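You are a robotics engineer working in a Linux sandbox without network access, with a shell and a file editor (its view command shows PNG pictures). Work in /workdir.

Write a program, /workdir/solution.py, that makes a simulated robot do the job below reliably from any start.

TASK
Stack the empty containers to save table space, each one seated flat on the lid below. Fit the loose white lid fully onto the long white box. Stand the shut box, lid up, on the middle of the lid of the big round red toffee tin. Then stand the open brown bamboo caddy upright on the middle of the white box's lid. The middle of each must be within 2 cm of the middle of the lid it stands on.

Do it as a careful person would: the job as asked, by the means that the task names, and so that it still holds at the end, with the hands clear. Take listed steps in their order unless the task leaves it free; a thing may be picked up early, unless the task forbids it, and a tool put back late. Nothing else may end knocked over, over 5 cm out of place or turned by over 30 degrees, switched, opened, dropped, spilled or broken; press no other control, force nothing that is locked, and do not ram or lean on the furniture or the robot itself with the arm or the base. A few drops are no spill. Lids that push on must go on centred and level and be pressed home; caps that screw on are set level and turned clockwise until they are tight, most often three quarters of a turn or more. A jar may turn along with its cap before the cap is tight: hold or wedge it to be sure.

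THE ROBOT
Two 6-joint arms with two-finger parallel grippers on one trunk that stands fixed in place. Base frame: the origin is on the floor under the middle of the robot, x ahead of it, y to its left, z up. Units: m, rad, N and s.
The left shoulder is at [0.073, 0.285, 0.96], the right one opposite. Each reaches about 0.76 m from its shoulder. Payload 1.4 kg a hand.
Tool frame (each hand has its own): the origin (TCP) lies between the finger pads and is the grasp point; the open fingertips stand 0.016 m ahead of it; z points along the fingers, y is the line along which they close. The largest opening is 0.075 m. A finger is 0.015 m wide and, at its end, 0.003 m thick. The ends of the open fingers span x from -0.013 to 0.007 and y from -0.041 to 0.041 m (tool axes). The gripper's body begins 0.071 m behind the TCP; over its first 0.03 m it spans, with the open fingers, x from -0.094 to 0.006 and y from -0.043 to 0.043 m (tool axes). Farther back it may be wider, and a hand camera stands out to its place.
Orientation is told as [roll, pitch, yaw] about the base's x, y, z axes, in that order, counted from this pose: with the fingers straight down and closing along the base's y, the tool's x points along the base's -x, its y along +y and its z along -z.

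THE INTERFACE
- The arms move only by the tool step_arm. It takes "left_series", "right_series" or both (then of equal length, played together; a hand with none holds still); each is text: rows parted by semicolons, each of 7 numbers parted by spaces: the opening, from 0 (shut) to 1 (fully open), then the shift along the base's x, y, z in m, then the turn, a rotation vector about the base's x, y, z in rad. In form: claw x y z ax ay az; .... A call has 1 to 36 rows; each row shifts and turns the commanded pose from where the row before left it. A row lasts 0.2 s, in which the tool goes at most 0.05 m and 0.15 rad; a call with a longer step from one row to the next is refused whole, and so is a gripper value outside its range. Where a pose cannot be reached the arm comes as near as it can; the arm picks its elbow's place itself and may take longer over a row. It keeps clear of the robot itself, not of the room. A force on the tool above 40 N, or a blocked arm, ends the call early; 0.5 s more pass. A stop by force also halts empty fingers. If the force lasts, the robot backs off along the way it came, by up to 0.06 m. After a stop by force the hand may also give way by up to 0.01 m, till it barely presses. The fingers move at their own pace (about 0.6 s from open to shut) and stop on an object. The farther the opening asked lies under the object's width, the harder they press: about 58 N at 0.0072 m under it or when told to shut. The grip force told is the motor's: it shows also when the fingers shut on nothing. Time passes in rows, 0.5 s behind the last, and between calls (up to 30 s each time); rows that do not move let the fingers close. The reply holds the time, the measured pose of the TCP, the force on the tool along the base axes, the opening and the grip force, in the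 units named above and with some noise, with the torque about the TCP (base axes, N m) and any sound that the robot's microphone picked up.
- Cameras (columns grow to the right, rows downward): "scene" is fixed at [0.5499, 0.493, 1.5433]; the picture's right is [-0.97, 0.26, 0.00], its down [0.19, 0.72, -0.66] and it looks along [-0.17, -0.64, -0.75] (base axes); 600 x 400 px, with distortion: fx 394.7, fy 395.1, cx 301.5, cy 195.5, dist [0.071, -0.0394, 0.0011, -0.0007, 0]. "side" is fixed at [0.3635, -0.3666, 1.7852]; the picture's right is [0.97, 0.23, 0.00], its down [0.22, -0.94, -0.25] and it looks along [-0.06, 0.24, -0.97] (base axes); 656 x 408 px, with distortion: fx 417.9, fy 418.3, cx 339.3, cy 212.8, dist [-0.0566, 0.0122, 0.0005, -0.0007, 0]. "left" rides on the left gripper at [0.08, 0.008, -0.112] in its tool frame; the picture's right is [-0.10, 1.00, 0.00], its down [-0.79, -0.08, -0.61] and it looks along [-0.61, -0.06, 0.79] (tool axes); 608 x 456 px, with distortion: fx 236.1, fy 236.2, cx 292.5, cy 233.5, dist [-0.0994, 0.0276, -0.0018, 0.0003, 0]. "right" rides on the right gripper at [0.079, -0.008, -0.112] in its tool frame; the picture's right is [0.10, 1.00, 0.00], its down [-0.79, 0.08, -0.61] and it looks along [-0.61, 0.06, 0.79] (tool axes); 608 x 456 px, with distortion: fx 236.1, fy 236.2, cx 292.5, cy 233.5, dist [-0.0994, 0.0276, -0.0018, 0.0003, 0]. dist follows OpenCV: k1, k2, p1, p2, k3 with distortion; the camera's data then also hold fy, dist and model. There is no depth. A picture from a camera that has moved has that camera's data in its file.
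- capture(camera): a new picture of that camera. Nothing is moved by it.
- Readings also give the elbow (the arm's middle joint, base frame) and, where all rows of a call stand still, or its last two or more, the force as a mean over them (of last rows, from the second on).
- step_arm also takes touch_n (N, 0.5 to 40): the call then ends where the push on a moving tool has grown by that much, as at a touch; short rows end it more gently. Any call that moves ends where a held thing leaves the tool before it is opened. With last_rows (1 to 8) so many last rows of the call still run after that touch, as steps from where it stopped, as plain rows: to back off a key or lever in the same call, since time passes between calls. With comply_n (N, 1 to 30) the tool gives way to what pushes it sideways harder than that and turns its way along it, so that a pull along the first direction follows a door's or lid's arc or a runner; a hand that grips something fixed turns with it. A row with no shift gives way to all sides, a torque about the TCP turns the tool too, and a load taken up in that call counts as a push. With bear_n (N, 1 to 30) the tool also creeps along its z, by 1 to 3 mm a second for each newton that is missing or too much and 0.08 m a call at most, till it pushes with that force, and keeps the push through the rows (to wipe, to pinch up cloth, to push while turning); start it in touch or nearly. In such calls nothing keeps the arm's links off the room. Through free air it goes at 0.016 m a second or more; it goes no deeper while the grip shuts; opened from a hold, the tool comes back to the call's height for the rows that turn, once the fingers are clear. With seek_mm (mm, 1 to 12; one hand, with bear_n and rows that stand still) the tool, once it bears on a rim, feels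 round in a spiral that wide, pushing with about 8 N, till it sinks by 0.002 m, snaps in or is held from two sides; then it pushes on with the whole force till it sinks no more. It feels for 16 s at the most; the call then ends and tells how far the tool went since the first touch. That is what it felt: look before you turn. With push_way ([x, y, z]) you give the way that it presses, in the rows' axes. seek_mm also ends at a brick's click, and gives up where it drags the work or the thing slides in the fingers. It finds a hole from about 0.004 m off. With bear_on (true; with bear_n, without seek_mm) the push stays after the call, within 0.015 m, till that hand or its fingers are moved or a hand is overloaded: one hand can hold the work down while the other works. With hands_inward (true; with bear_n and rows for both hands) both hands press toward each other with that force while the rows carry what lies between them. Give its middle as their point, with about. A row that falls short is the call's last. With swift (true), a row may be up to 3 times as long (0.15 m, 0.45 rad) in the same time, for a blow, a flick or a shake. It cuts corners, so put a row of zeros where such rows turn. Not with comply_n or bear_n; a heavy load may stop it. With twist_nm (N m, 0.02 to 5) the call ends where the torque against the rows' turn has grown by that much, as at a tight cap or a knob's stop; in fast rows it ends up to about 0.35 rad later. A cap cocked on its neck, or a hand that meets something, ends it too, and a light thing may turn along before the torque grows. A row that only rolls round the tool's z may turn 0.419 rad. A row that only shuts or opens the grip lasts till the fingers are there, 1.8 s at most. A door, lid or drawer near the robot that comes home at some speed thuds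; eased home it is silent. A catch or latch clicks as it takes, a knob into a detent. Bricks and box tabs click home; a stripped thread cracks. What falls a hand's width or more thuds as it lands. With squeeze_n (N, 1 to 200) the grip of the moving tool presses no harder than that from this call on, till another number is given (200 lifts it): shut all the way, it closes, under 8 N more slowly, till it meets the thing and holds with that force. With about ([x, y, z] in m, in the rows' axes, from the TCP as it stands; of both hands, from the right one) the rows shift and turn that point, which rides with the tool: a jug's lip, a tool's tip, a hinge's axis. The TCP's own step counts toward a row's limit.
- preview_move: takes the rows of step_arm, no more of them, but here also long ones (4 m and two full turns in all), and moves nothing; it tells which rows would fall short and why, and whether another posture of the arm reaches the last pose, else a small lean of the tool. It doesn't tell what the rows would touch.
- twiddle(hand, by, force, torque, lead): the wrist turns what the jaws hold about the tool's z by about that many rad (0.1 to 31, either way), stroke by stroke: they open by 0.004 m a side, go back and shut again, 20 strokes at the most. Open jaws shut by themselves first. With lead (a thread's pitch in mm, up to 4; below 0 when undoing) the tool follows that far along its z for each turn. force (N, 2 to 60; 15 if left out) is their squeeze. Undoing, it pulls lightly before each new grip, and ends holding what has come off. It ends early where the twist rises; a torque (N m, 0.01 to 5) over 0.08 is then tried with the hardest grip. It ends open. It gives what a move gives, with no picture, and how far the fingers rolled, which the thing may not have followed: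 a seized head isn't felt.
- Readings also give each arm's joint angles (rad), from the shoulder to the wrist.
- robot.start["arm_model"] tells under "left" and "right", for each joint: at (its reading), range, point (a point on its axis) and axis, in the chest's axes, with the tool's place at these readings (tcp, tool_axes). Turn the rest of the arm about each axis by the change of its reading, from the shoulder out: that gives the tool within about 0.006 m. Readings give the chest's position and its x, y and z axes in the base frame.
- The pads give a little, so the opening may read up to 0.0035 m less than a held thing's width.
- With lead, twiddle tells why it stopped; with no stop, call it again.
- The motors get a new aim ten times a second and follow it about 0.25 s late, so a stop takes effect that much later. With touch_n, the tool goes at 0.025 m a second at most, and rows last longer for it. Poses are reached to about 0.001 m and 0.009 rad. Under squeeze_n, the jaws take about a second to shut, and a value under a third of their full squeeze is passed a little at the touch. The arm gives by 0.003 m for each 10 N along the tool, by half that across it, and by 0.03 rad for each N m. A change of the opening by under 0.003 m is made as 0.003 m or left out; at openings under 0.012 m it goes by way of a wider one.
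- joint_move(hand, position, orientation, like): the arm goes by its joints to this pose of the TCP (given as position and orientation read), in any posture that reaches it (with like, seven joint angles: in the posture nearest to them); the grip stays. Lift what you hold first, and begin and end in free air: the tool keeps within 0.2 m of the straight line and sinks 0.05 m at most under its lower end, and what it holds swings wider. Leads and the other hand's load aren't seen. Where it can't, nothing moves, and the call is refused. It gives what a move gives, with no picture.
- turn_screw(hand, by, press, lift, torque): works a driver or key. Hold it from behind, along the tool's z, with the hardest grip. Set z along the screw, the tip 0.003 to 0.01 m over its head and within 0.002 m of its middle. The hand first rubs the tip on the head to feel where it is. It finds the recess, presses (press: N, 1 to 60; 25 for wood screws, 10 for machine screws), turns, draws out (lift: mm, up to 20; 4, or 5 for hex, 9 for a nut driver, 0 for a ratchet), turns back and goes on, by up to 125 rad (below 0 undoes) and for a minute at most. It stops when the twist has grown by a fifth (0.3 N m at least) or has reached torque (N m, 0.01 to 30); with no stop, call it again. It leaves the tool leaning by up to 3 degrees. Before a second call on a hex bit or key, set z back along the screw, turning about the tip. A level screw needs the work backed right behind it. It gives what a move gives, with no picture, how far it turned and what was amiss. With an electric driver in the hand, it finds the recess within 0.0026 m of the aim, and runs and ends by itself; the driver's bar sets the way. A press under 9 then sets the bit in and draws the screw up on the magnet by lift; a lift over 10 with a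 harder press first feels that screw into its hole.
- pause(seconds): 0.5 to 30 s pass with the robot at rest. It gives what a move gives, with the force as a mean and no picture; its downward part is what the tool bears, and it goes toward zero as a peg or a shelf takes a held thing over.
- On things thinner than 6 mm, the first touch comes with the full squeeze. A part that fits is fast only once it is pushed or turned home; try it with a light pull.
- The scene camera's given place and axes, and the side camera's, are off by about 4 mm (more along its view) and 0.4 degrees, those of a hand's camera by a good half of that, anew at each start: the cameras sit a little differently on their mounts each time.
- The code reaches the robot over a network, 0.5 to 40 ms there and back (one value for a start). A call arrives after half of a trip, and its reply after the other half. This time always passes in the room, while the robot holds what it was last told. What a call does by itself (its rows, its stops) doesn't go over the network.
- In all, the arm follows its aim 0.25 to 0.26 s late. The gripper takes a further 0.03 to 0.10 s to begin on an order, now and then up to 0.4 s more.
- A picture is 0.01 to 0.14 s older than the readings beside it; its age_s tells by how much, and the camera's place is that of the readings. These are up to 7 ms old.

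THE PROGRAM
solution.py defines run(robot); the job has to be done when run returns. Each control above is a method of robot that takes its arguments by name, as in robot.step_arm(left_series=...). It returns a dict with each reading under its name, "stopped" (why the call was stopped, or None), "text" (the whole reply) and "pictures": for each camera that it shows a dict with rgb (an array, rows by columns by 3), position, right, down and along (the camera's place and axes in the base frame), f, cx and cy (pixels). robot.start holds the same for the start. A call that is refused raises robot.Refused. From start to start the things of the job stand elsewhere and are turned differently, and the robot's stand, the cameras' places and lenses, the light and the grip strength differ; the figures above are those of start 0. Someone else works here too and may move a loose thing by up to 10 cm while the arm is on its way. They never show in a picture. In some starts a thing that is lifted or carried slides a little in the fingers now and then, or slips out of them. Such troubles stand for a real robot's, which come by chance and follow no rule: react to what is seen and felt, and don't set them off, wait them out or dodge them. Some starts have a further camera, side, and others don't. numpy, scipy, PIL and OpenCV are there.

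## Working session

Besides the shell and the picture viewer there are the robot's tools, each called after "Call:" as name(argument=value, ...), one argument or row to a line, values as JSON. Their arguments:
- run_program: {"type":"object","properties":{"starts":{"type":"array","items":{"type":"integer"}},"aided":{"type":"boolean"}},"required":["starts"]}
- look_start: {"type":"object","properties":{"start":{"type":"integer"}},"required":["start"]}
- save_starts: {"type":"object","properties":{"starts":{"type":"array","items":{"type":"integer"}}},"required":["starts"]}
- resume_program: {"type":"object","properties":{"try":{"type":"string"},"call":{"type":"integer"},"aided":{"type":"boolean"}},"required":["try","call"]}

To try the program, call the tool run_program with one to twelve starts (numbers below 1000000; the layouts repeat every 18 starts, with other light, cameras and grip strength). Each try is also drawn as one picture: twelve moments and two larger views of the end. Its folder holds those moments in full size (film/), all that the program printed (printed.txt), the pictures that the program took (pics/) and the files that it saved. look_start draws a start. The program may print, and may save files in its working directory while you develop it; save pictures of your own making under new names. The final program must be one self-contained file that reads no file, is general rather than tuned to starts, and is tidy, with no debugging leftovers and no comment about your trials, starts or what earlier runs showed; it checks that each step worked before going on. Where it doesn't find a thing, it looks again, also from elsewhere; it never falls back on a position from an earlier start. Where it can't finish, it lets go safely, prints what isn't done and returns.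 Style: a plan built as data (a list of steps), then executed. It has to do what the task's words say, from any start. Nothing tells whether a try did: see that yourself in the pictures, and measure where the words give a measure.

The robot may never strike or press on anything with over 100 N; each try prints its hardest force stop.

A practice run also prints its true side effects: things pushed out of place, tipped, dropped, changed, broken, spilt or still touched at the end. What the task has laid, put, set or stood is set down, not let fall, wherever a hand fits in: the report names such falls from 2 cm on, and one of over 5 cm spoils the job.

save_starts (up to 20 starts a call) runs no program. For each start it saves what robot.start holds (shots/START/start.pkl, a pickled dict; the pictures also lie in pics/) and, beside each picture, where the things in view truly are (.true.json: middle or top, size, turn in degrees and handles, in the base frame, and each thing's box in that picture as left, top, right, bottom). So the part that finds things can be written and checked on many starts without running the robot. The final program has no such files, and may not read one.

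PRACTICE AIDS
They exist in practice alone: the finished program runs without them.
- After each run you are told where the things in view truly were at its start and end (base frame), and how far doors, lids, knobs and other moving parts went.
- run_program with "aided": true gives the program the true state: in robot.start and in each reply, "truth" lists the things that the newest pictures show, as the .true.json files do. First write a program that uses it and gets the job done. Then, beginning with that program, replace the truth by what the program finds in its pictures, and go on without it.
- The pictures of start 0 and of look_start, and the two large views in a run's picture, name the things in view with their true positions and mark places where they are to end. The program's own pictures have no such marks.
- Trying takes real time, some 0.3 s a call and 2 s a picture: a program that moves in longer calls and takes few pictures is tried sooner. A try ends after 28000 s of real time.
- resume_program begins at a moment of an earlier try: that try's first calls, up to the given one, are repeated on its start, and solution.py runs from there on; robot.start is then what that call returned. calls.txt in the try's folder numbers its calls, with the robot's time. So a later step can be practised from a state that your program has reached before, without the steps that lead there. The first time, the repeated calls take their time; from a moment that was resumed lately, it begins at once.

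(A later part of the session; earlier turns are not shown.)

```bash
cd /workdir; cat $(ls -d runs/* | tail -1)/printed.txt
```

```text
go                     dt 3.4 err [-2.4  2.1 -0.9] dq [ 7. -5. 11. -5.  0.  8.] enc [ 7. -5.  8. -1.  0.  9.] F [-3.9, -0.6, 0.3] None
hold3                  dt 1.1 err [-2.5  2.2 -0.8] dq [ 7. -6. 12. -5.  0.  9.] enc [ 7. -5.  8. -1.  0.  9.] F [-2.2, -0.5, -0.5] None
[  0   0 -50]/2+0 []   dt 0.9 err [4.9 3.5 3.5] dq [  8.   2. -19.   5.   0.   9.] enc [  7.   1. -19.   7.   0.   9.] F [-0.6, 0.2, 2.1] None
hold3                  dt 1.1 err [4.9 3.5 3.6] dq [  7.   3. -21.   8.   1.   9.] enc [  7.   1. -19.   7.   0.   9.] F [0.0, -0.2, 0.6] None
hold1                  dt 0.8 err [4.9 3.5 3.6] dq [  7.   3. -21.   8.   1.   9.] enc [  7.   1. -19.   7.   0.   9.] F [0.1, 0.6, 1.8] None
[ 0  0 50]/2+0 []      dt 0.9 err [-1.1  2.7 -8.2] dq [  7.  17.  10. -17.   1.   9.] enc [  7.  16.  12. -15.   0.   9.] F [-0.1, 0.9, -1.9] None
hold3                  dt 1.1 err [-1.   2.7 -8.3] dq [  7.  17.  10. -17.   1.   9.] enc [  7.  16.  12. -17.   0.   9.] F [-0.6, 0.8, -2.5] None
hold1                  dt 0.7 err [-1.   2.7 -8.3] dq [  7.  17.  10. -17.   1.   9.] enc [  7.  16.  12. -17.   0.   9.] F [-0.3, 0.3, -1.7] None
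[  0   0 -50]/2+4 []   dt 1.7 err [2.6 3.5 2. ] dq [ 9. -1. -8. -0. -0. 10.] enc [ 7. -1. -8. -0.  0.  9.] F [-0.1, 1.1, 1.8] None
hold3                  dt 1.1 err [2.6 3.5 2. ] dq [ 9. -1. -8. -0. -0. 10.] enc [ 7. -1. -8. -0.  0.  9.] F [0.0, 0.2, 1.6] None
hold1                  dt 0.8 err [2.6 3.5 2. ] dq [ 9. -1. -8. -0. -0. 10.] enc [ 7. -1. -8. -0.  0.  9.] F [-0.2, 0.4, 2.0] None
[ 0  0 50]/2+4 []      dt 1.7 err [-2.2  2.4 -7.6] dq [  7.  13.  14. -16.   1.   8.] enc [  7.  11.  15. -15.   0.   9.] F [-1.6, 0.4, -1.8] None
hold3                  dt 1.1 err [-2.2  2.4 -7.6] dq [  7.  13.  14. -16.   1.   8.] enc [  7.  11.  15. -15.   0.   9.] F [-0.9, -0.2, -1.5] None
hold1                  dt 0.7 err [-2.2  2.4 -7.6] dq [  7.  13.  14. -16.   1.   8.] enc [  7.  11.  15. -15.   0.   9.] F [0.0, -0.1, -2.0] None
[  0   0 -50]/10+0 []  dt 2.6 err [2.6 2.5 4.7] dq [  6.  -7. -10.   6.   1.   9.] enc [  5.  -8. -10.   8.   0.   7.] F [-0.6, -0.1, 1.2] None
hold3                  dt 1.1 err [2.6 2.4 4.7] dq [  5.  -8. -10.   6.   1.   9.] enc [  5.  -8. -10.   8.   0.   7.] F [0.5, 0.0, 1.3] None
hold1                  dt 0.7 err [2.6 2.4 4.7] dq [  5.  -8. -10.   6.   1.   9.] enc [  5.  -8. -10.   8.   0.   7.] F [0.6, 0.4, 2.6] None
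[ 0  0 50]/10+0 []     dt 2.5 err [-3.2  1.2 -7.2] dq [  4.  12.  13. -10.  -0.   8.] enc [  4.  13.  14. -10.   0.   7.] F [1.4, -0.3, -2.2] None
hold3                  dt 1.1 err [-3.1  1.3 -7.2] dq [  5.  13.  13. -10.  -0.   8.] enc [  4.  13.  14. -10.   0.   7.] F [0.0, -0.1, -2.4] None
hold1                  dt 0.7 err [-3.1  1.3 -7.2] dq [  5.  13.  13. -10.  -0.   8.] enc [  4.  13.  14. -10.   0.   7.] F [0.2, 0.6, -2.1] None
[  0   0 -50]/10+4 []  dt 3.4 err [1.5 2.8 4.6] dq [  7. -11.  -4.   4.   1.   9.] enc [  5. -11.  -5.   7.   0.   7.] F [-0.4, 0.6, 1.6] None
hold3                  dt 1.1 err [1.5 2.8 4.6] dq [  7. -11.  -4.   4.   1.   9.] enc [  5. -11.  -5.   7.   0.   7.] F [1.0, -0.5, 2.0] None
hold1                  dt 0.7 err [1.5 2.8 4.6] dq [  7. -11.  -4.   4.   1.   9.] enc [  5. -11.  -5.   7.   0.   7.] F [-0.7, 0.5, 1.8] None
[ 0  0 50]/10+4 []     dt 3.3 err [-3.3  1.1 -6.4] dq [ 4. 10. 13. -9. -0.  8.] enc [ 4.  9. 12. -7.  0.  7.] F [0.2, 0.9, -2.3] None
hold3                  dt 1.1 err [-3.3  1.1 -6.4] dq [ 4. 10. 13. -9. -0.  8.] enc [ 4.  9. 12. -7.  0.  7.] F [1.3, 1.2, -1.9] None
hold1                  dt 0.8 err [-3.3  1.1 -6.4] dq [ 4. 10. 13. -9. -0.  8.] enc [ 4.  9. 12. -7.  0.  7.] F [-0.2, 0.4, -2.0] None
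[  0   0 -50]/30+0 []  dt 6.5 err [0.9 1.6 3.3] dq [  4. -10.  -0.   1.   1.   5.] enc [  4. -11.  -1.   1.   0.   6.] F [-3.2, -1.0, 1.4] None
hold3                  dt 1.1 err [0.9 1.6 3.5] dq [  4. -10.  -1.   2.   1.   5.] enc [  4. -11.  -1.   1.   0.   7.] F [-0.8, -0.5, 2.0] None
hold1                  dt 0.7 err [0.9 1.6 3.5] dq [  4. -10.  -1.   2.   1.   5.] enc [  4. -11.  -1.   1.   0.   7.] F [0.4, -0.6, 1.5] None
[ 0  0 50]/30+0 []     dt 6.5 err [-2.8  1.5 -7.8] dq [  5.  15.  12. -11.   0.   7.] enc [  4.  16.  10. -10.   0.   6.] F [0.7, -0.4, -2.8] None
hold3                  dt 1.2 err [-2.8  1.5 -7.8] dq [  5.  15.  12. -11.   0.   7.] enc [  4.  16.  10. -10.   0.   6.] F [0.1, -0.1, -2.6] None
hold1                  dt 0.7 err [-2.8  1.5 -7.8] dq [  5.  15.  12. -11.   0.   7.] enc [  4.  16.  10. -10.   0.   6.] F [-0.5, 0.7, -2.4] None
[ 0  0 -4]/1+0 []      dt 0.7 err [-1.5  1.4 -4. ] dq [ 4. 10.  2. -1.  1.  5.] enc [ 4. 11.  2. -1.  0.  6.] F [3.0, 0.6, 0.2] None
[ 0  0 -4]/1+0 []      dt 0.7 err [-0.8  1.6 -1.4] dq [ 4.  6. -3.  4.  1.  6.] enc [ 4.  6. -2.  3.  0.  6.] F [1.8, 0.7, -1.3] None
[ 0  0 -4]/1+0 []      dt 0.7 err [-1.3  1.5 -0.8] dq [ 4.  0.  3. -0.  0.  6.] enc [4. 0. 3. 0. 0. 6.] F [2.3, 0.8, 1.1] None
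[ 0  0 -4]/1+0 []      dt 0.8 err [-0.9  2.   0.7] dq [ 6. -5.  4. -1. -0.  8.] enc [ 5. -5.  3. -1.  0.  6.] F [1.5, 0.4, 2.1] None
[ 0  0 -4]/1+0 []      dt 0.7 err [-0.7  2.   2.1] dq [  5. -11.   6.  -3.   1.   7.] enc [ 5. -9.  5. -1.  0.  6.] F [-1.2, 0.1, 1.8] None
[ 0  0 -4]/1+0 []      dt 0.7 err [0.5 1.7 2.1] dq [ 4. -8.  3. -4.  1.  6.] enc [ 4. -8.  3. -4.  0.  6.] F [0.4, 0.7, 1.9] None
[ 0  0 -4]/1+0 []      dt 0.7 err [0.4 1.3 2.3] dq [ 3. -9.  3. -3.  1.  5.] enc [  4. -10.   4.  -3.   0.   6.] F [0.3, 1.6, 2.4] None
[ 0  0 -4]/1+0 []      dt 0.7 err [0.5 1.4 2.5] dq [  3. -10.   4.  -4.   1.   5.] enc [  4. -10.   3.  -3.   0.   6.] F [-0.5, -0.1, 1.6] None
[ 0  0 -4]/1+0 []      dt 0.8 err [1.1 1.9 3.7] dq [ 4. -9. -3.  3.  1.  6.] enc [  4. -10.  -2.   2.   0.   6.] F [-0.4, 0.2, 1.7] None
[ 0  0 -4]/1+0 []      dt 0.7 err [1.6 1.7 4.5] dq [  4. -10.  -6.   5.   1.   6.] enc [  4. -10.  -7.   6.   0.   6.] F [-0.3, 0.5, 0.6] None
[ 0  0 -4]/1+0 []      dt 0.7 err [0.4 1.5 3.6] dq [  4. -12.   1.   1.   1.   5.] enc [  4. -10.  -2.   3.   0.   6.] F [0.0, -0.3, 1.1] None
[ 0  0 -4]/1+0 []      dt 0.7 err [1.4 1.4 3.6] dq [ 3. -9. -3.  3.  1.  5.] enc [ 4. -9. -2.  3.  0.  6.] F [-2.3, -0.5, 1.6] None
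hold3                  dt 1.1 err [1.4 1.6 3.7] dq [ 3. -9. -4.  3.  1.  5.] enc [ 4. -9. -2.  3.  0.  6.] F [0.1, 0.4, 1.6] None
[0 1 0]/1+0 []         dt 0.8 err [0.9 2.2 3.2] dq [ 5. -8. -3.  3.  1.  5.] enc [ 5. -9. -2.  3.  0.  4.] F [-3.6, -0.4, 0.2] None
[0 1 0]/1+0 []         dt 1.6 err [0.2 1.  0.3] dq [  3.  -8.  10. -13.  -0.   3.] enc [  2.  -8.  11. -12.   0.   2.] F [0.0, 0.5, 1.7] None
[0 1 0]/1+0 []         dt 0.7 err [-0.9  0.3 -0.6] dq [  1.  -9.  16. -16.  -0.   3.] enc [  1.  -8.  14. -15.   0.   3.] F [-0.2, 0.1, 1.2] None
[0 1 0]/1+0 []         dt 0.7 err [-0.7  0.2 -0.8] dq [  1.  -8.  15. -17.  -0.   3.] enc [  0.  -9.  15. -15.   0.   2.] F [-1.1, -0.8, 1.2] None
[0 1 0]/1+0 []         dt 0.7 err [-0.7 -0.8 -0.8] dq [ -2.  -8.  16. -17.  -0.  -0.] enc [ -2.  -9.  16. -15.   0.  -0.] F [-0.9, -0.1, 1.9] None
[0 1 0]/1+0 []         dt 0.7 err [-1.1 -0.9 -0.6] dq [ -2. -10.  18. -17.  -0.  -2.] enc [ -2.  -9.  17. -16.   0.  -2.] F [-1.1, -1.5, 1.1] None
[0 1 0]/1+0 []         dt 0.7 err [-1.5 -0.5 -0.7] dq [ -1. -10.  18. -15.   1.  -1.] enc [ -1. -10.  17. -15.   0.  -1.] F [-3.1, -0.9, 1.0] None
[0 1 0]/1+0 []         dt 0.7 err [-1.8  0.6 -0.7] dq [  2. -10.  19. -16.   1.   2.] enc [  2. -10.  18. -16.  -2.   1.] F [-2.1, -0.2, 0.8] None
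[ 0 -1  0]/1+0 []      dt 0.8 err [-1.7  1.1 -0.9] dq [  3.  -9.  18. -16.   1.   3.] enc [  2.  -8.  17. -16.  -2.   4.] F [-2.4, -0.4, 0.2] None
[ 0 -1  0]/1+0 []      dt 0.7 err [-1.7  2.1 -0.9] dq [  6.  -9.  17. -16.   1.   6.] enc [  5.  -7.  17. -16.   0.   7.] F [-2.3, -0.4, 0.2] None
[ 0 -1  0]/1+0 []      dt 0.7 err [-1.7  2.2 -1.1] dq [  6.  -8.  17. -16.   1.   8.] enc [  6.  -7.  16. -15.   0.   8.] F [-1.1, -0.6, 1.3] None
[ 0 -1  0]/1+0 []      dt 0.7 err [-1.7  2.8 -1.1] dq [  8.  -8.  16. -16.   1.  12.] enc [  7.  -7.  15. -15.   0.  10.] F [-2.0, -0.2, 1.2] None
[ 0 -1  0]/1+0 []      dt 0.8 err [-1.   3.1 -0.9] dq [  8.  -7.  15. -17.   1.  10.] enc [  8.  -6.  14. -17.   0.  10.] F [-0.7, 0.4, 0.4] None
[ 0 -1  0]/1+0 []      dt 0.7 err [-1.3  3.9 -1.1] dq [ 11.  -6.  14. -15.   1.  12.] enc [ 11.  -8.  16. -17.   0.  13.] F [0.1, 0.2, 1.4] None
[ 0 -1  0]/1+0 []      dt 0.7 err [-1.3  2.9 -1.5] dq [  8.  -7.  18. -20.   1.  12.] enc [  9.  -7.  15. -16.   0.  11.] F [0.4, 0.9, 1.2] None
[ 0 -1  0]/1+0 []      dt 1.5 err [-1.  -0.2 -1.4] dq [ -1.  -6.  15. -17.   1.   3.] enc [ -2.  -7.  15. -16.   0.   2.] F [-2.8, -0.1, -0.1] None
[1 0 0]/1+0 []         dt 0.7 err [-2.  -0.1 -1.7] dq [ -0.  -9.  21. -19.   1.   4.] enc [ -1.  -8.  20. -18.   0.   5.] F [-4.0, 0.3, 0.7] None
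[1 0 0]/1+0 []         dt 0.7 err [-2.9 -0.1 -1.7] dq [  0. -12.  26. -21.   1.   4.] enc [ -1. -11.  25. -20.   0.   5.] F [-2.9, 0.0, 0.6] None
[1 0 0]/1+0 []         dt 0.7 err [-3.1  0.  -1.9] dq [  0. -12.  27. -22.   1.   4.] enc [ -1. -12.  27. -22.   0.   3.] F [-3.8, 0.2, 0.5] None
[1 0 0]/1+0 []         dt 0.8 err [-3.2 -0.2 -2. ] dq [ -0. -11.  25. -20.   1.   4.] enc [ -0. -11.  26. -22.   0.   4.] F [-4.6, -0.1, 0.0] None
[1 0 0]/1+0 []         dt 0.7 err [-2.  -0.2 -1.3] dq [ -0. -11.  23. -21.   1.   2.] enc [  0. -11.  23. -20.   0.   2.] F [-4.3, 0.8, 0.2] None
[1 0 0]/1+0 []         dt 0.7 err [-2.1 -0.1 -2. ] dq [ -0.  -9.  22. -21.   1.   3.] enc [ -1. -10.  22. -20.   0.   2.] F [-3.6, 0.5, 0.5] None
[1 0 0]/1+0 []         dt 0.7 err [-2.  -0.1 -1.4] dq [ -0. -10.  21. -19.   1.   3.] enc [ -0.  -9.  21. -19.   0.   2.] F [-3.9, 0.0, 0.1] None
[1 0 0]/1+0 []         dt 0.7 err [-1.9  0.1 -2.2] dq [  0.  -8.  22. -21.   1.   3.] enc [ -0.  -9.  23. -21.   0.   3.] F [-4.6, -0.9, -0.4] None
[1 0 0]/1+0 []         dt 0.7 err [-2.9  0.1 -2.2] dq [  1. -11.  27. -23.   1.   3.] enc [  0. -13.  28. -23.   0.   3.] F [-2.9, -0.4, -0.6] None
[1 0 0]/1+0 []         dt 0.8 err [-2.4  0.4 -2.6] dq [  1. -10.  27. -26.   1.   4.] enc [  1. -10.  26. -25.   0.   3.] F [-4.0, 1.0, -0.4] None
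[-1  0  0]/1+0 []      dt 0.7 err [-1.3  0.4 -2.6] dq [  1.  -7.  22. -24.   1.   4.] enc [  0.  -7.  21. -24.   0.   3.] F [-2.3, -0.6, -0.3] None
[-1  0  0]/1+0 []      dt 1.5 err [-0.5  0.7 -2.4] dq [  2.  -4.  17. -22.   1.   4.] enc [  1.  -3.  16. -21.   0.   3.] F [-0.1, 0.5, 1.0] None
[-1  0  0]/1+0 []      dt 0.7 err [ 0.2  0.3 -2.6] dq [  0.  -0.  11. -19.   1.   3.] enc [ -0.  -0.  13. -19.   0.   2.] F [2.8, 0.8, -0.4] None
[-1  0  0]/1+0 []      dt 0.7 err [ 0.8  0.  -2.6] dq [ -1.   2.   8. -17.   1.   2.] enc [ -1.   3.   7. -17.   0.   2.] F [2.6, 0.8, 0.2] None
[-1  0  0]/1+0 []      dt 0.7 err [-0.5  0.2 -3.8] dq [  1.   6.   8. -14.   0.   2.] enc [  0.   5.   9. -13.   0.   2.] F [3.6, 0.2, -1.4] None
[-1  0  0]/1+0 []      dt 0.7 err [-1.6 -0.6 -5.5] dq [ -1.   9.  11. -15.   1.   1.] enc [ -1.  10.  11. -14.   0.   2.] F [3.2, 0.8, 1.4] None
[-1  0  0]/1+0 []      dt 0.8 err [-1.8 -0.5 -5.5] dq [ -1.  10.   9. -12.   1.   3.] enc [ -1.  11.   9. -12.   0.   1.] F [5.0, -0.2, -0.6] None
[-1  0  0]/1+0 []      dt 0.7 err [-2.6 -0.2 -5.8] dq [ -0.  10.  10. -11.   1.   2.] enc [ -1.  11.  11. -11.   0.   1.] F [3.3, 0.7, -0.8] None
[-1  0  0]/1+0 []      dt 0.7 err [-2.7 -0.4 -5.1] dq [-1.  9. 10. -8.  1.  1.] enc [-1.  9. 10. -8.  0.  1.] F [3.7, 1.3, -0.6] None
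[-1  0  0]/1+0 []      dt 0.7 err [-3.  -0.5 -5.6] dq [-0. 11. 10. -8. -1.  2.] enc [-2. 10. 12. -7.  0.  0.] F [4.0, -0.1, -0.5] None
[0 0 2]/1+0 []         dt 0.7 err [-2.7 -0.3 -5.8] dq [ -0.   8.  13. -14.   1.   1.] enc [ -2.   9.  13. -14.   0.   0.] F [3.4, 0.8, -1.4] None
[0 0 2]/1+0 []         dt 0.7 err [-2.7  0.  -6.4] dq [  0.   9.  16. -17.   1.   2.] enc [  0.   7.  16. -18.   0.   2.] F [1.0, 0.7, -2.3] None
[0 0 2]/1+0 []         dt 0.8 err [-3.1 -0.5 -6.5] dq [ -1.   6.  21. -21.   1.   1.] enc [ -2.   6.  20. -20.   0.   0.] F [1.6, -0.8, -1.3] None
[0 0 2]/1+0 []         dt 0.7 err [-4.8 -0.9 -8.3] dq [ -1.  10.  22. -18.  -0.   1.] enc [ -2.   9.  23. -20.   0.   0.] F [1.0, 0.9, -2.2] None
[0 0 2]/1+0 []         dt 0.7 err [-5.1 -0.7 -8.5] dq [ -0.  10.  24. -19.  -0.   2.] enc [ -2.  11.  23. -19.   0.   0.] F [0.3, 0.6, -2.3] None
[0 0 2]/1+0 []         dt 0.7 err [-5.2 -0.7 -8.7] dq [ -0.  10.  24. -19.  -0.   2.] enc [  0.  10.  24. -19.   0.   0.] F [-0.5, -0.1, -2.4] None
[0 0 2]/1+0 []         dt 0.7 err [-5.6 -0.8 -9.1] dq [ -0.   9.  27. -21.  -0.   2.] enc [ -2.   9.  28. -21.   0.   0.] F [0.9, -0.3, -2.5] None
[0 0 2]/1+0 []         dt 0.7 err [-4.7 -1.1 -8.6] dq [ -1.  10.  23. -19.  -0.   0.] enc [ -2.   9.  24. -21.   0.   0.] F [-2.3, 0.4, -1.9] None
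[0 0 2]/1+0 []         dt 0.8 err [-5.2 -0.6 -9. ] dq [  0.  10.  25. -20.  -0.   2.] enc [  0.  10.  24. -19.   0.   0.] F [-0.1, -0.4, -2.5] None
[0 0 2]/1+0 []         dt 0.7 err [-4.6 -0.3 -8.1] dq [  1.  10.  20. -16.  -0.   3.] enc [  0.  10.  21. -16.   0.   0.] F [-1.2, 0.0, -2.4] None
[ 0  0 30]/2+0 []      dt 1.0 err [-5.2 -0.6 -8.4] dq [  0.   5.  29. -20.  -0.   2.] enc [  0.   3.  31. -20.   0.   0.] F [-2.7, -0.4, -1.4] None
[  0   0 -50]/20+0 [12] dt 4.5 err [ 0.  -0.3  1.9] dq [ -1. -12.   9.  -8.   1.   1.] enc [ -2. -12.  10.  -7.   0.   0.] F [-0.2, -0.2, 1.3] None
hold3                  dt 1.1 err [-0.1 -0.2  2. ] dq [ -1. -12.   9.  -7.   1.   1.] enc [ -2. -12.  10.  -7.   0.   0.] F [0.6, 1.0, 1.4] None
```

```bash
cd /workdir; cat > base_exp.py <<'E'
import numpy as np, pickle
from scipy.spatial.transform import Rotation as Rot
np.set_printoptions(precision=4,suppress=True,linewidth=200)
DOWN=np.diag([-1.,1,-1])
def rz(a): return Rot.from_euler('z',a,degrees=True).as_matrix()
def ry(a): return Rot.from_euler('y',a,degrees=True).as_matrix()
def rx(a): return Rot.from_euler('x',a,degrees=True).as_matrix()
def tool(yaw,lean=0.): return rz(yaw)@ry(-lean)@DOWN
def rv(R): return Rot.from_matrix(R).as_rotvec()
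def mat(w): return Rot.from_rotvec(w).as_matrix()
class X:
    def __init__(s,robot):
        s.r=robot; s.last=dict(robot.start); s.claw={'left':1.,'right':1.}; s.th={}; s.note(robot.start)
        s.cmd={h:s.pose(h) for h in s.claw}; s.log=[]
    def note(s,rep):
        for k in rep:
            if k not in('pictures',): s.last[k]=rep[k]
        for t in rep.get('truth') or []: s.th[t['name']]=t
        return rep
    def pose(s,h):
        return np.array(s.last[h+'_position']),Rot.from_euler('xyz',s.last[h+'_orientation']).as_matrix()@DOWN
    def rows(s,h,rows,tag='',**kw):
        rows=np.array(rows)
        txt='; '.join(' '.join('%.5f'%v for v in r) for r in rows)
        rep=s.note(s.r.step_arm(**{h+'_series':txt},**kw))
        p,R=s.cmd[h]
        for r in rows: p=p+r[1:4]; R=mat(r[4:])@R
        s.cmd[h]=(p,R) if not rep['stopped'] else s.pose(h)
        s.show(h,tag,rep)
        return rep
    def show(s,h,tag,rep):
        print('%-8s t=%.1f'%(tag,rep['clock']),rep[h+'_position'],rep[h+'_orientation'],'lag',np.round((s.pose(h)[0]-s.cmd[h][0])*1e3,1),'F',rep.get(h+'_mean force',rep[h+'_ft_force']),'gap',rep[h+'_finger_gap'],rep[h+'_grip_force'],(rep['stopped'] or '')[:60],[l[:150] for l in rep['text'].split('\n') if not l.startswith(('left_','right_','clock','chest','stopped in','right joints','left joints'))] or '')
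    def delta(s,h,d,w,step=0.04,tag='go',wstep=0.12,**kw):
        n=int(max(np.ceil(np.linalg.norm(d)/step),np.ceil(np.linalg.norm(w)/wstep),1))
        rows=[[s.claw[h],*(d/n),*(w/n)]]*n
        for i in range(0,n,36):
            rep=s.rows(h,rows[i:i+36],tag,**kw)
            if rep['stopped']: break
        return rep
    def go(s,h,p,R=None,**kw):
        p0,R0=s.cmd[h]; R=R0 if R is None else R
        return s.delta(h,np.array(p)-p0,rv(R@R0.T),**kw)
    def fine(s,h,p,R,tol=0.001,n=5,**kw):
        for i in range(n):
            p0,R0=s.pose(h); d=np.array(p)-p0; w=rv(R@R0.T)
            if i and np.linalg.norm(d[:2])<tol and abs(d[2])<1.5*tol and np.linalg.norm(w)<0.008: break
            s.delta(h,d,w,**{'tag':'fine','step':0.01,'wstep':0.05,**kw})
    def shift(s,h,d,**kw): return s.delta(h,np.array(d,float),np.zeros(3),**{'tag':'shift',**kw})
    def grip(s,h,c,**kw):
        s.claw[h]=c; return s.rows(h,[[c,0,0,0,0,0,0]]*3,'grip',**kw)
    def look(s,cam,*names):
        rep=s.note(s.r.capture(camera=cam))
        s.log.append((cam,rep['pictures'][cam],rep.get('truth'),{k:v for k,v in s.last.items() if k.startswith(('left_','right_'))}))
        for n in names:
            t=s.th[n]; print('       >',n,t['centre'],t['yaw'],t['tilt'],t['foot_top_z'])
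        return rep
    def c(s,n): return np.array(s.th[n]['centre'])
LID,BOX,TIN,CAD='long white box lid','long white box','toffee tin lid','bamboo caddy'
E
cat > e4.py <<'E'
def run(robot):
    x=X(robot); h='right'
    lid=x.c(LID)
    R=tool(90)
    x.go(h,[lid[0],lid[1],0.88],R)
    x.look(h,LID,BOX); lid=x.c(LID)
    x.go(h,[lid[0],lid[1],0.81],R,step=0.02)
    x.fine(h,[lid[0],lid[1],0.795],R)
    x.fine(h,[lid[0],lid[1],0.780],R,n=1)
    x.fine(h,[lid[0],lid[1],0.769],R,n=2)
    x.look(h,LID)
    x.grip(h,0,squeeze_n=20)
    x.look(h,LID)
    x.shift(h,[0,0,0.085],step=0.02)
    x.look(h,LID,BOX)
    p,Rt=x.pose(h)
    Rl=rz(x.th[LID]['yaw']+180)
    Rl=rz(x.th[LID]['yaw']+180-90)@Rt@DOWN
    cl=x.c(LID)
    Rh=Rt.T@Rl; ph=Rt.T@(cl-p); print(ph,Rh)
    box=x.c(BOX); Rb=rz(x.th[BOX]['yaw']+180)
    # lid x: away from the camera; lid y: towards the robot
    def lidpose(au,av,du,dv,dep):
        Rl=Rb@ry(-au)@rx(-av)
        corner=box+Rb@np.array([-0.065-du*1e-3,0.031+dv*1e-3,0.026-dep*1e-3])
        c=corner-Rl@np.array([-0.0655,0.0315,-0.009])
        Rt=Rl@Rh.T
        return c-Rt@ph,Rt
    x.go(h,*lidpose(7,14,4,4,-22),step=0.02)
    x.fine(h,*lidpose(7,14,4,4,-6)); x.look(h,LID,BOX)
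    x.fine(h,*lidpose(7,14,4,4,6),n=2); x.look(h,LID,BOX); x.look('scene')
    for a in ((7,14,-2,-2,6),(3.5,14,-3,-2.5,6),(0,14,-4,-3,6),(0,9,-4,-4,5),(0,5,-4,-5,5),(0,0,-4,-6,6),(0,0,-4,-6,11)):
        print(a); x.fine(h,*lidpose(*a),n=1,wstep=0.03,step=0.003); x.look(h,LID,BOX)
    x.look('scene')
    for i in range(4):
        x.shift(h,[0,0,-0.003],step=0.002); x.look(h,LID,BOX)
    x.shift(h,[0,0,0.05],step=0.01)
    x.look(h,LID,BOX); x.look('scene',LID,BOX)
    x.shift(h,[0,0,-0.05],step=0.004,touch_n=8)
    x.grip(h,1)
    x.shift(h,[0,0,0.08])
    x.look(h,LID,BOX)
E
cat base_exp.py e4.py > solution.py
```

```text
(no output)
```

Call:
run_program(
  starts=[1],
  aided=true,
)

```text
start 1: the program ran to its end; ended at 44 s after 57 calls; force stops 0; side effects: none; picture: runs/005_start1/film.png
truly, at the start (base frame, m): long white box middle [0.503, -0.249, 0.776], turned -90.0 degrees; toffee tin lid middle [0.55, 0.0, 0.82], turned -90.0 degrees; bamboo caddy middle [0.512, 0.248, 0.818], turned 90.0 degrees; long white box lid middle [0.37, -0.18, 0.759], turned -90.0 degrees; toffee tin middle [0.55, 0.0, 0.788], turned -90.0 degrees; postal scale tare button middle [0.594, -0.435, 0.769], slid to -0.0 (shut 0.0, open 0.002); postal scale middle [0.68, -0.38, 0.759], turned -90.0 degrees
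truly, at the end (base frame, m): long white box middle [0.506, -0.243, 0.776], turned -91.0 degrees; toffee tin lid middle [0.55, 0.0, 0.82], turned -90.0 degrees; bamboo caddy middle [0.512, 0.248, 0.818], turned 90.0 degrees; long white box lid middle [0.511, -0.243, 0.802], turned -91.0 degrees; postal scale tare button middle [0.594, -0.435, 0.769], slid to -0.0 (shut 0.0, open 0.002); postal scale middle [0.68, -0.38, 0.759], turned -90.0 degrees; toffee tin middle [0.55, 0.0, 0.788], turned -90.0 degrees; pen middle [0.615, -0.525, 0.755], turned -30.0 degrees; small chain bell clapper middle [0.763, -0.034, 0.753], turned to 0.0 degrees (shut -26.0, open 26.0); small chain bell middle [0.776, -0.031, 0.756], turned to -0.2 degrees (shut 0.0, open 360.0); makeup brush middle [0.84, -0.27, 0.766], turned -10.0 degrees; medium chain bell clapper middle [0.836, -0.055, 0.754], turned to 0.0 degrees (shut -25.0, open 25.0); tiny chain bell middle [0.725, 0.067, 0.756], turned to 0.0 degrees (shut 0.0, open 360.0); medium chain bell middle [0.85, -0.053, 0.757], turned to -1.3 degrees (shut 0.0, open 360.0); bead chain middle [0.892, -0.127, 0.758], turned -90.0 degrees; large chain bell middle [0.883, -0.076, 0.759], turned to 0.3 degrees (shut 0.0, open 360.0)
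truly, parts that move: postal scale tare button slides from 0 (shut) to 2 (open) mm: -0 at the start, -0 to -0 on the way, -0 at the end; small chain bell clapper turns from -26 (shut) to 26 (open) degrees: 0 at the start, 0 to 0 on the way, 0 at the end; small chain bell turns from 0 (shut) to 360 (open) degrees: -0.2 at the start, -0.2 to -0.2 on the way, -0.2 at the end; tiny chain bell turns from 0 (shut) to 360 (open) degrees: 0 at the start, 0 to 0 on the way, 0 at the end; medium chain bell turns from 0 (shut) to 360 (open) degrees: -1.3 at the start, -1.3 to -1.3 on the way, -1.3 at the end; large chain bell turns from 0 (shut) to 360 (open) degrees: 0.3 at the start, 0.3 to 0.3 on the way, 0.3 at the end; medium chain bell clapper turns from -25 (shut) to 25 (open) degrees: 0 at the start, 0 to 0 on the way, 0 at the end
.   1.6  0.1] F [-6.4, -1.1, 0.2] gap 0.066 22.5  
       > long white box lid [0.508, -0.243, 0.806] -90.0 0 [0.797, 0.815]
       > long white box [0.508, -0.243, 0.776] -90.0 0 [0.75, 0.802]
(0, 0, -4, -6, 11)
fine     t=33.3 [0.51, -0.2487, 0.8104] [0.009, 0.004, 1.585] lag [-2.1  0.8  1.5] F [-4.8, -1.2, -0.6] gap 0.066 22.7  
       > long white box lid [0.508, -0.243, 0.802] -90.0 0 [0.792, 0.811]
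       > long white box [0.508, -0.243, 0.776] -90.0 0 [0.75, 0.802]
shift    t=34.2 [0.5106, -0.2482, 0.8074] [0.01, 0.004, 1.585] lag [-1.5  1.3  1.5] F [-4.8, -0.7, 0.5] gap 0.066 22.7  
       > long white box lid [0.508, -0.243, 0.799] -90.0 1 [0.789, 0.809]
       > long white box [0.508, -0.243, 0.776] -90.0 0 [0.75, 0.802]
shift    t=35.2 [0.5114, -0.2483, 0.8048] [0.009, 0.004, 1.585] lag [-0.7  1.2  1.9] F [-5.0, -0.6, 1.6] gap 0.066 22.8  
       > long white box lid [0.509, -0.243, 0.796] -90.0 1 [0.787, 0.806]
       > long white box [0.508, -0.243, 0.776] -90.0 0 [0.75, 0.802]
shift    t=36.1 [0.5124, -0.2478, 0.8047] [0.005, 0.004, 1.585] lag [0.3 1.7 4.8] F [-1.9, -0.8, 1.8] gap 0.066 22.8  
       > long white box lid [0.51, -0.243, 0.796] -90.0 0 [0.787, 0.806]
       > long white box [0.509, -0.243, 0.776] -90.0 0 [0.75, 0.802]
shift    t=37.0 [0.5135, -0.2478, 0.804] [0.002, 0.002, 1.585] lag [1.4 1.7 7.1] F [-4.8, -0.5, 2.1] gap 0.066 22.6  
       > long white box lid [0.511, -0.243, 0.796] -90.0 0 [0.787, 0.805]
       > long white box [0.51, -0.243, 0.776] -90.0 0 [0.75, 0.802]
shift    t=38.6 [0.5099, -0.2491, 0.8349] [0.03, 0.007, 1.585] lag [ -2.2   0.4 -12. ] F [0.1, 1.1, -2.8] gap 0.066 22.5  
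       > long white box lid [0.508, -0.244, 0.825] -90.0 2 [0.815, 0.836]
       > long white box [0.506, -0.243, 0.776] -90.0 0 [0.75, 0.802]
       > long white box lid [0.508, -0.244, 0.825] -90.0 2 [0.815, 0.836]
       > long white box [0.506, -0.243, 0.776] -90.0 0 [0.75, 0.802]
shift    t=41.3 [0.5122, -0.2481, 0.8199] [0.005, 0.003, 1.585] lag [0. 0. 0.] F [0.6, 1.0, 1.6] gap 0.066 22.3 stopped in row 11 (right hand): the force on the tool change 
grip     t=42.6 [0.512, -0.2482, 0.8198] [0.005, 0.003, 1.585] lag [-0.2 -0.1 -0.1] F [-3.86, -0.62, -0.05] gap 0.075 0.1  
shift    t=43.6 [0.5106, -0.2493, 0.8887] [0.021, 0.007, 1.585] lag [ -1.6  -1.2 -11.2] F [4.4, 2.1, -1.9] gap 0.075 0.0  
       > long white box lid [0.511, -0.243, 0.802] -91.0 16 [0.784, 0.82]
       > long white box [0.506, -0.243, 0.776] -91.0 0 [0.75, 0.802]
```

```bash
cd /workdir; cat $(ls -d runs/* | tail -1)/printed.txt
```

```text
go       t=3.4 [0.372, -0.1803, 0.8825] [-0.009, -0.005, 1.567] lag [ 2.  -0.3  2.5] F [-0.2, -1.2, 1.8] gap 0.075 0.2  
       > long white box lid [0.37, -0.18, 0.759] -90.0 0 [0.75, 0.768]
       > long white box [0.503, -0.249, 0.776] -90.0 0 [0.75, 0.802]
go       t=4.7 [0.3729, -0.1805, 0.8143] [-0.011, -0.005, 1.567] lag [ 2.9 -0.5  4.3] F [-1.7, -0.2, 2.7] gap 0.075 0.0  
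fine     t=5.6 [0.371, -0.1803, 0.7937] [0.007, 0.002, 1.572] lag [ 3.9 -0.8  3. ] F [-1.7, -1.1, 1.7] gap 0.075 0.1  
fine     t=6.3 [0.3709, -0.18, 0.7928] [0.004, 0.0, 1.571] lag [ 4.8 -0.8  0.8] F [1.4, -0.3, 0.3] gap 0.075 0.1  
fine     t=7.0 [0.3675, -0.1804, 0.7909] [0.005, 0.005, 1.573] lag [ 2.3 -1.2 -3.3] F [6.1, 1.5, -0.9] gap 0.075 0.0  
fine     t=7.8 [0.3663, -0.1815, 0.7914] [0.01, 0.007, 1.572] lag [-1.4 -2.7 -6.9] F [2.5, 0.6, -2.8] gap 0.075 0.2  
fine     t=8.5 [0.3699, -0.1792, 0.7949] [0.002, 0.002, 1.572] lag [-1.5 -1.9 -7. ] F [-0.5, -0.1, -2.2] gap 0.075 0.2  
fine     t=9.4 [0.3757, -0.1756, 0.791] [-0.026, -0.016, 1.572] lag [4.2 2.5 4. ] F [0.9, -0.1, 1.9] gap 0.075 0.1  
fine     t=10.5 [0.3688, -0.181, 0.7677] [-0.002, -0.004, 1.567] lag [3.  1.5 2.7] F [-0.6, 0.2, 1.6] gap 0.075 0.0  
fine     t=11.2 [0.3672, -0.1818, 0.7674] [0.007, 0.005, 1.567] lag [ 0.2 -0.3  1.1] F [-5.6, -2.1, 2.5] gap 0.075 0.1  
       > long white box lid [0.369, -0.18, 0.759] -90.0 0 [0.75, 0.768]
grip     t=13.1 [0.368, -0.1818, 0.7675] [0.007, 0.007, 1.573] lag [ 1.  -0.3  1.2] F [-1.39, -0.43, 1.36] gap 0.0648 16.4  
       > long white box lid [0.366, -0.179, 0.759] -91.0 0 [0.75, 0.768]
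shift    t=15.1 [0.3648, -0.1843, 0.846] [0.026, 0.016, 1.573] lag [-2.2 -2.8 -5.3] F [-1.2, 0.8, -2.6] gap 0.0648 16.5  
       > long white box lid [0.363, -0.181, 0.837] -91.0 1 [0.827, 0.847]
       > long white box [0.503, -0.249, 0.776] -90.0 0 [0.75, 0.802]
[-0.0034  0.0016  0.009 ] [[-0.9998 -0.0174  0.0005]
 [-0.0174  0.9998 -0.0003]
 [-0.0005 -0.0003 -1.    ]]
go       t=17.8 [0.4945, -0.2604, 0.8582] [-0.252, -0.115, 1.588] lag [-1.3 -0.9  1.4] F [-0.5, 0.3, 1.7] gap 0.0648 15.6  
fine     t=19.2 [0.499, -0.2593, 0.845] [-0.25, -0.117, 1.588] lag [ 1.9 -0.7  5.5] F [1.3, 0.8, 1.4] gap 0.0648 16.6  
fine     t=19.9 [0.4952, -0.2603, 0.8387] [-0.244, -0.117, 1.588] lag [ 1.4 -1.6  3.4] F [-4.1, 0.6, 1.1] gap 0.0648 17.1  
fine     t=20.9 [0.4944, -0.2582, 0.8385] [-0.243, -0.117, 1.592] lag [-0.  -0.3  1. ] F [-0.1, -0.5, 0.4] gap 0.0648 16.2  
fine     t=21.6 [0.4947, -0.2594, 0.8389] [-0.243, -0.122, 1.588] lag [-1.1 -0.2 -0.9] F [3.3, 1.2, -0.3] gap 0.0648 16.3  
fine     t=22.4 [0.4948, -0.2596, 0.8389] [-0.243, -0.119, 1.588] lag [-2.1 -0.3 -2.9] F [-4.8, -0.4, -0.8] gap 0.0648 15.8  
       > long white box lid [0.493, -0.253, 0.83] -90.0 16 [0.804, 0.856]
       > long white box [0.503, -0.249, 0.776] -90.0 0 [0.75, 0.802]
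fine     t=23.4 [0.4987, -0.2585, 0.8354] [-0.258, -0.12, 1.587] lag [0.8 0.7 3.7] F [2.7, -0.3, 0.4] gap 0.0648 16.9  
fine     t=24.7 [0.4952, -0.2598, 0.8277] [-0.249, -0.12, 1.586] lag [0.3 0.4 2.5] F [-1.7, 1.0, 0.2] gap 0.0655 20.6  
       > long white box lid [0.494, -0.253, 0.819] -90.0 17 [0.793, 0.845]
       > long white box [0.503, -0.249, 0.776] -90.0 0 [0.75, 0.802]
(7, 14, -2, -2, 6)
fine     t=26.0 [0.5006, -0.255, 0.8274] [-0.248, -0.115, 1.59] lag [-0.9 -1.2  1.1] F [-4.9, -1.0, 0.0] gap 0.066 23.1  
       > long white box lid [0.5, -0.251, 0.819] -90.0 16 [0.793, 0.845]
       > long white box [0.503, -0.249, 0.776] -90.0 0 [0.75, 0.802]
(3.5, 14, -3, -2.5, 6)
fine     t=27.0 [0.5027, -0.2503, 0.826] [-0.244, -0.059, 1.586] lag [-0.5 -0.9  1.9] F [-3.5, -1.9, 0.0] gap 0.066 23.1  
       > long white box lid [0.502, -0.247, 0.817] -90.0 15 [0.794, 0.839]
       > long white box [0.504, -0.246, 0.776] -91.0 0 [0.75, 0.802]
(0, 14, -4, -3, 6)
fine     t=28.9 [0.5023, -0.2479, 0.8196] [-0.238, 0.002, 1.592] lag [-1.  -0.9  0. ] F [-2.5, -1.6, 1.7] gap 0.066 22.7  
       > long white box lid [0.501, -0.245, 0.81] -90.0 14 [0.792, 0.827]
       > long white box [0.505, -0.245, 0.776] -90.0 0 [0.75, 0.802]
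(0, 9, -4, -4, 5)
fine     t=30.1 [0.5063, -0.247, 0.8202] [-0.164, 0.016, 1.586] lag [-0.6  0.1  0.3] F [-6.9, -0.9, -0.2] gap 0.066 22.5  
       > long white box lid [0.505, -0.243, 0.811] -90.0 10 [0.796, 0.825]
       > long white box [0.507, -0.243, 0.776] -90.0 0 [0.75, 0.802]
(0, 5, -4, -5, 5)
fine     t=31.2 [0.5089, -0.2456, 0.817] [-0.09, 0.0, 1.588] lag [-0.1  2.4 -0.5] F [-10.2, -0.9, 1.2] gap 0.066 22.8  
       > long white box lid [0.507, -0.24, 0.808] -90.0 5 [0.796, 0.82]
       > long white box [0.508, -0.241, 0.776] -91.0 0 [0.75, 0.802]
(0, 0, -4, -6, 6)
fine     t=32.4 [0.5102, -0.2487, 0.8146] [0.002, 0.002, 1.585] lag [-1.   1.6  0.1] F [-6.4, -1.1, 0.2] gap 0.066 22.5  
       > long white box lid [0.508, -0.243, 0.806] -90.0 0 [0.797, 0.815]
       > long white box [0.508, -0.243, 0.776] -90.0 0 [0.75, 0.802]
(0, 0, -4, -6, 11)
fine     t=33.3 [0.51, -0.2487, 0.8104] [0.009, 0.004, 1.585] lag [-2.1  0.8  1.5] F [-4.8, -1.2, -0.6] gap 0.066 22.7  
       > long white box lid [0.508, -0.243, 0.802] -90.0 0 [0.792, 0.811]
       > long white box [0.508, -0.243, 0.776] -90.0 0 [0.75, 0.802]
shift    t=34.2 [0.5106, -0.2482, 0.8074] [0.01, 0.004, 1.585] lag [-1.5  1.3  1.5] F [-4.8, -0.7, 0.5] gap 0.066 22.7  
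       > long white box lid [0.508, -0.243, 0.799] -90.0 1 [0.789, 0.809]
       > long white box [0.508, -0.243, 0.776] -90.0 0 [0.75, 0.802]
shift    t=35.2 [0.5114, -0.2483, 0.8048] [0.009, 0.004, 1.585] lag [-0.7  1.2  1.9] F [-5.0, -0.6, 1.6] gap 0.066 22.8  
       > long white box lid [0.509, -0.243, 0.796] -90.0 1 [0.787, 0.806]
       > long white box [0.508, -0.243, 0.776] -90.0 0 [0.75, 0.802]
shift    t=36.1 [0.5124, -0.2478, 0.8047] [0.005, 0.004, 1.585] lag [0.3 1.7 4.8] F [-1.9, -0.8, 1.8] gap 0.066 22.8  
       > long white box lid [0.51, -0.243, 0.796] -90.0 0 [0.787, 0.806]
       > long white box [0.509, -0.243, 0.776] -90.0 0 [0.75, 0.802]
shift    t=37.0 [0.5135, -0.2478, 0.804] [0.002, 0.002, 1.585] lag [1.4 1.7 7.1] F [-4.8, -0.5, 2.1] gap 0.066 22.6  
       > long white box lid [0.511, -0.243, 0.796] -90.0 0 [0.787, 0.805]
       > long white box [0.51, -0.243, 0.776] -90.0 0 [0.75, 0.802]
shift    t=38.6 [0.5099, -0.2491, 0.8349] [0.03, 0.007, 1.585] lag [ -2.2   0.4 -12. ] F [0.1, 1.1, -2.8] gap 0.066 22.5  
       > long white box lid [0.508, -0.244, 0.825] -90.0 2 [0.815, 0.836]
       > long white box [0.506, -0.243, 0.776] -90.0 0 [0.75, 0.802]
       > long white box lid [0.508, -0.244, 0.825] -90.0 2 [0.815, 0.836]
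       > long white box [0.506, -0.243, 0.776] -90.0 0 [0.75, 0.802]
shift    t=41.3 [0.5122, -0.2481, 0.8199] [0.005, 0.003, 1.585] lag [0. 0. 0.] F [0.6, 1.0, 1.6] gap 0.066 22.3 stopped in row 11 (right hand): the force on the tool change 
grip     t=42.6 [0.512, -0.2482, 0.8198] [0.005, 0.003, 1.585] lag [-0.2 -0.1 -0.1] F [-3.86, -0.62, -0.05] gap 0.075 0.1  
shift    t=43.6 [0.5106, -0.2493, 0.8887] [0.021, 0.007, 1.585] lag [ -1.6  -1.2 -11.2] F [4.4, 2.1, -1.9] gap 0.075 0.0  
       > long white box lid [0.511, -0.243, 0.802] -91.0 16 [0.784, 0.82]
       > long white box [0.506, -0.243, 0.776] -91.0 0 [0.75, 0.802]
```

```bash
cd /workdir; sed -n '42,57p' runs/005_start1/calls.txt; cat > e5.py <<'E'
def run(robot):
    x=X(robot); h='right'
    x.grip(h,1); x.shift(h,[0,0,0.07]); x.look(h,LID,BOX)
    for lean,along,sq in ((0,0,20),(20,0,20),(40,0.0,20),(40,-0.03,20),(40,-0.045,20)):
        print('=========',lean,along,sq)
        box=x.c(BOX); yaw=x.th[BOX]['yaw']+180
        R=tool(yaw,lean); p=np.r_[box[:2],0.771]+rz(yaw)@np.array([along,0,0])
        x.go(h,p+[0,0,0.10],R,step=0.02)
        x.go(h,p+[0,0,0.075],R,step=0.01)
        x.fine(h,p+[0,0,0.06],R,n=1); x.look(h)
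        x.fine(h,p+[0,0,0.05],R,n=1)
        x.fine(h,p+[0,0,0.03],R,n=1)
        x.fine(h,p+[0,0,0.012],R,n=1)
        x.fine(h,p,R,n=1); x.look(h,LID,BOX)
        x.grip(h,0,squeeze_n=sq); x.look(h,LID,BOX)
        x.shift(h,[0,0,0.018],step=0.005); x.look(h,LID,BOX); x.look('scene')
        x.shift(h,[0,0,-0.018],step=0.005); x.look(h,LID,BOX)
        x.grip(h,1); x.shift(h,[0,0,0.09],step=0.02); x.look(h,LID,BOX)
E
cat base_exp.py e5.py > solution.py
```

```text
42 33.3 s capture
43 34.2 s step_arm
44 34.3 s capture
45 35.2 s step_arm
46 35.2 s capture
47 36.1 s step_arm
48 36.1 s capture
49 37.0 s step_arm
50 37.1 s capture
51 38.6 s step_arm
52 38.6 s capture
53 38.6 s capture
54 41.3 s step_arm
55 42.6 s step_arm
56 43.6 s step_arm
57 43.6 s capture
```

Call:
resume_program(
  try="005_start1",
  call=45,
  aided=true,
)

```text
start 1: the program ran to its end; ended at 112 s after 98 calls; force stops 0; side effects: none; picture: runs/006_start1/film.png
truly, at the start (base frame, m): long white box middle [0.503, -0.249, 0.776], turned -90.0 degrees; toffee tin lid middle [0.55, 0.0, 0.82], turned -90.0 degrees; bamboo caddy middle [0.512, 0.248, 0.818], turned 90.0 degrees; long white box lid middle [0.37, -0.18, 0.759], turned -90.0 degrees; toffee tin middle [0.55, 0.0, 0.788], turned -90.0 degrees; postal scale tare button middle [0.594, -0.435, 0.769], slid to -0.0 (shut 0.0, open 0.002); postal scale middle [0.68, -0.38, 0.759], turned -90.0 degrees
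truly, at the end (base frame, m): long white box middle [0.483, -0.24, 0.776], turned -98.0 degrees; toffee tin lid middle [0.55, 0.0, 0.82], turned -90.0 degrees; bamboo caddy middle [0.512, 0.248, 0.818], turned 90.0 degrees; long white box lid middle [0.484, -0.239, 0.796], turned -98.0 degrees; postal scale tare button middle [0.594, -0.435, 0.769], slid to -0.0 (shut 0.0, open 0.002); postal scale middle [0.68, -0.38, 0.759], turned -90.0 degrees; pen middle [0.615, -0.525, 0.755], turned -30.0 degrees; toffee tin middle [0.55, 0.0, 0.788], turned -90.0 degrees; makeup brush middle [0.84, -0.27, 0.766], turned -10.0 degrees; small chain bell middle [0.776, -0.031, 0.756], turned to -0.2 degrees (shut 0.0, open 360.0); packing card middle [0.63, -0.66, 0.75], turned -93.0 degrees; polishing cloth middle [0.768, -0.588, 0.751], its own corners [[0.69, -0.514, 0.751], [0.696, -0.661, 0.753], [0.843, -0.659, 0.753], [0.837, -0.512, 0.751]], 100% lying open; medium chain bell clapper middle [0.836, -0.055, 0.754], turned to 0.0 degrees (shut -25.0, open 25.0); tiny chain bell middle [0.725, 0.067, 0.756], turned to 0.0 degrees (shut 0.0, open 360.0); medium chain bell middle [0.85, -0.053, 0.757], turned to -1.3 degrees (shut 0.0, open 360.0)
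truly, parts that move: postal scale tare button slides from 0 (shut) to 2 (open) mm: -0 at the start, -0 to -0 on the way, -0 at the end; small chain bell turns from 0 (shut) to 360 (open) degrees: -0.2 at the start, -0.2 to -0.2 on the way, -0.2 at the end; tiny chain bell turns from 0 (shut) to 360 (open) degrees: 0 at the start, 0 to 0 on the way, 0 at the end; medium chain bell turns from 0 (shut) to 360 (open) degrees: -1.3 at the start, -1.3 to -1.3 on the way, -1.3 at the end; large chain bell turns from 0 (shut) to 360 (open) degrees: 0.3 at the start, 0.3 to 0.3 on the way, 0.3 at the end; small chain bell clapper turns from -26 (shut) to 26 (open) degrees: 0 at the start, 0 to 0 on the way, 0 at the end; medium chain bell clapper turns from -25 (shut) to 25 (open) degrees: 0 at the start, 0 to 0 on the way, 0 at the end
745 0.1  
shift    t=96.6 [0.4851, -0.2721, 0.8481] [0.039, -0.691, 1.473] lag [ -2.1  -3.5 -14.4] F [1.0, -0.4, -2.4] gap 0.0745 0.1  
       > long white box lid [0.488, -0.242, 0.796] -96.0 0 [0.787, 0.805]
       > long white box [0.488, -0.242, 0.776] -96.0 0 [0.75, 0.802]
========= 40 -0.045 20
go       t=97.5 [0.4851, -0.2901, 0.8587] [0.005, -0.698, 1.47] lag [  1.8  -3.3 -12.3] F [4.6, -0.7, -0.6] gap 0.0745 0.1  
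go       t=98.7 [0.4854, -0.2899, 0.8457] [-0.017, -0.696, 1.485] lag [ 2.1 -3.1 -0.3] F [-0.4, 1.3, 1.1] gap 0.0745 0.1  
fine     t=99.6 [0.4817, -0.2881, 0.8309] [-0.004, -0.696, 1.464] lag [ 0.5 -4.5 -0.4] F [-2.2, 1.4, 1.8] gap 0.0745 0.1  
fine     t=100.5 [0.4836, -0.2877, 0.8216] [-0.002, -0.703, 1.463] lag [ 0.8 -5.4  0.2] F [-1.1, 0.6, 2.4] gap 0.0745 0.0  
fine     t=101.6 [0.4914, -0.2866, 0.8015] [-0.032, -0.709, 1.491] lag [ 8.9 -5.3  0.7] F [0.4, -0.7, 0.9] gap 0.0745 0.0  
fine     t=102.7 [0.4785, -0.2862, 0.7828] [0.025, -0.7, 1.454] lag [ 4.1 -4.7  0.5] F [-0.9, -0.5, 2.2] gap 0.0745 0.1  
fine     t=103.7 [0.4823, -0.2853, 0.7706] [0.009, -0.698, 1.456] lag [ 3.1 -3.3  0.1] F [3.0, -1.3, 0.4] gap 0.0745 0.1  
       > long white box lid [0.487, -0.24, 0.796] -96.0 0 [0.787, 0.805]
       > long white box [0.487, -0.24, 0.776] -96.0 0 [0.75, 0.802]
grip     t=105.5 [0.4817, -0.2855, 0.7697] [0.013, -0.698, 1.452] lag [ 2.5 -3.5 -0.8] F [0.47, -0.34, 1.27] gap 0.065 16.3  
       > long white box lid [0.487, -0.24, 0.796] -96.0 0 [0.787, 0.805]
       > long white box [0.487, -0.24, 0.776] -96.0 0 [0.75, 0.802]
shift    t=107.3 [0.4764, -0.2858, 0.7754] [0.051, -0.689, 1.43] lag [ -2.8  -3.8 -13.1] F [-4.1, 0.1, -1.8] gap 0.065 16.3  
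       > long white box lid [0.483, -0.24, 0.801] -96.0 2 [0.79, 0.811]
       > long white box [0.482, -0.24, 0.781] -96.0 2 [0.753, 0.808]
shift    t=108.9 [0.4824, -0.2873, 0.7698] [0.009, -0.693, 1.454] lag [ 3.2 -5.3 -0.7] F [-0.1, 1.0, 2.6] gap 0.065 16.0  
       > long white box lid [0.487, -0.24, 0.796] -96.0 0 [0.787, 0.805]
       > long white box [0.487, -0.241, 0.776] -96.0 0 [0.75, 0.802]
grip     t=110.3 [0.4827, -0.2862, 0.7698] [0.009, -0.693, 1.456] lag [ 3.5 -4.2 -0.7] F [0.94, -0.64, 1.38] gap 0.075 0.0  
shift    t=111.8 [0.4765, -0.2828, 0.8476] [0.044, -0.693, 1.433] lag [ -2.7  -0.8 -12.9] F [-1.4, -1.8, -2.9] gap 0.075 0.0  
       > long white box lid [0.484, -0.239, 0.796] -98.0 0 [0.787, 0.805]
       > long white box [0.483, -0.24, 0.776] -98.0 0 [0.75, 0.802]
```

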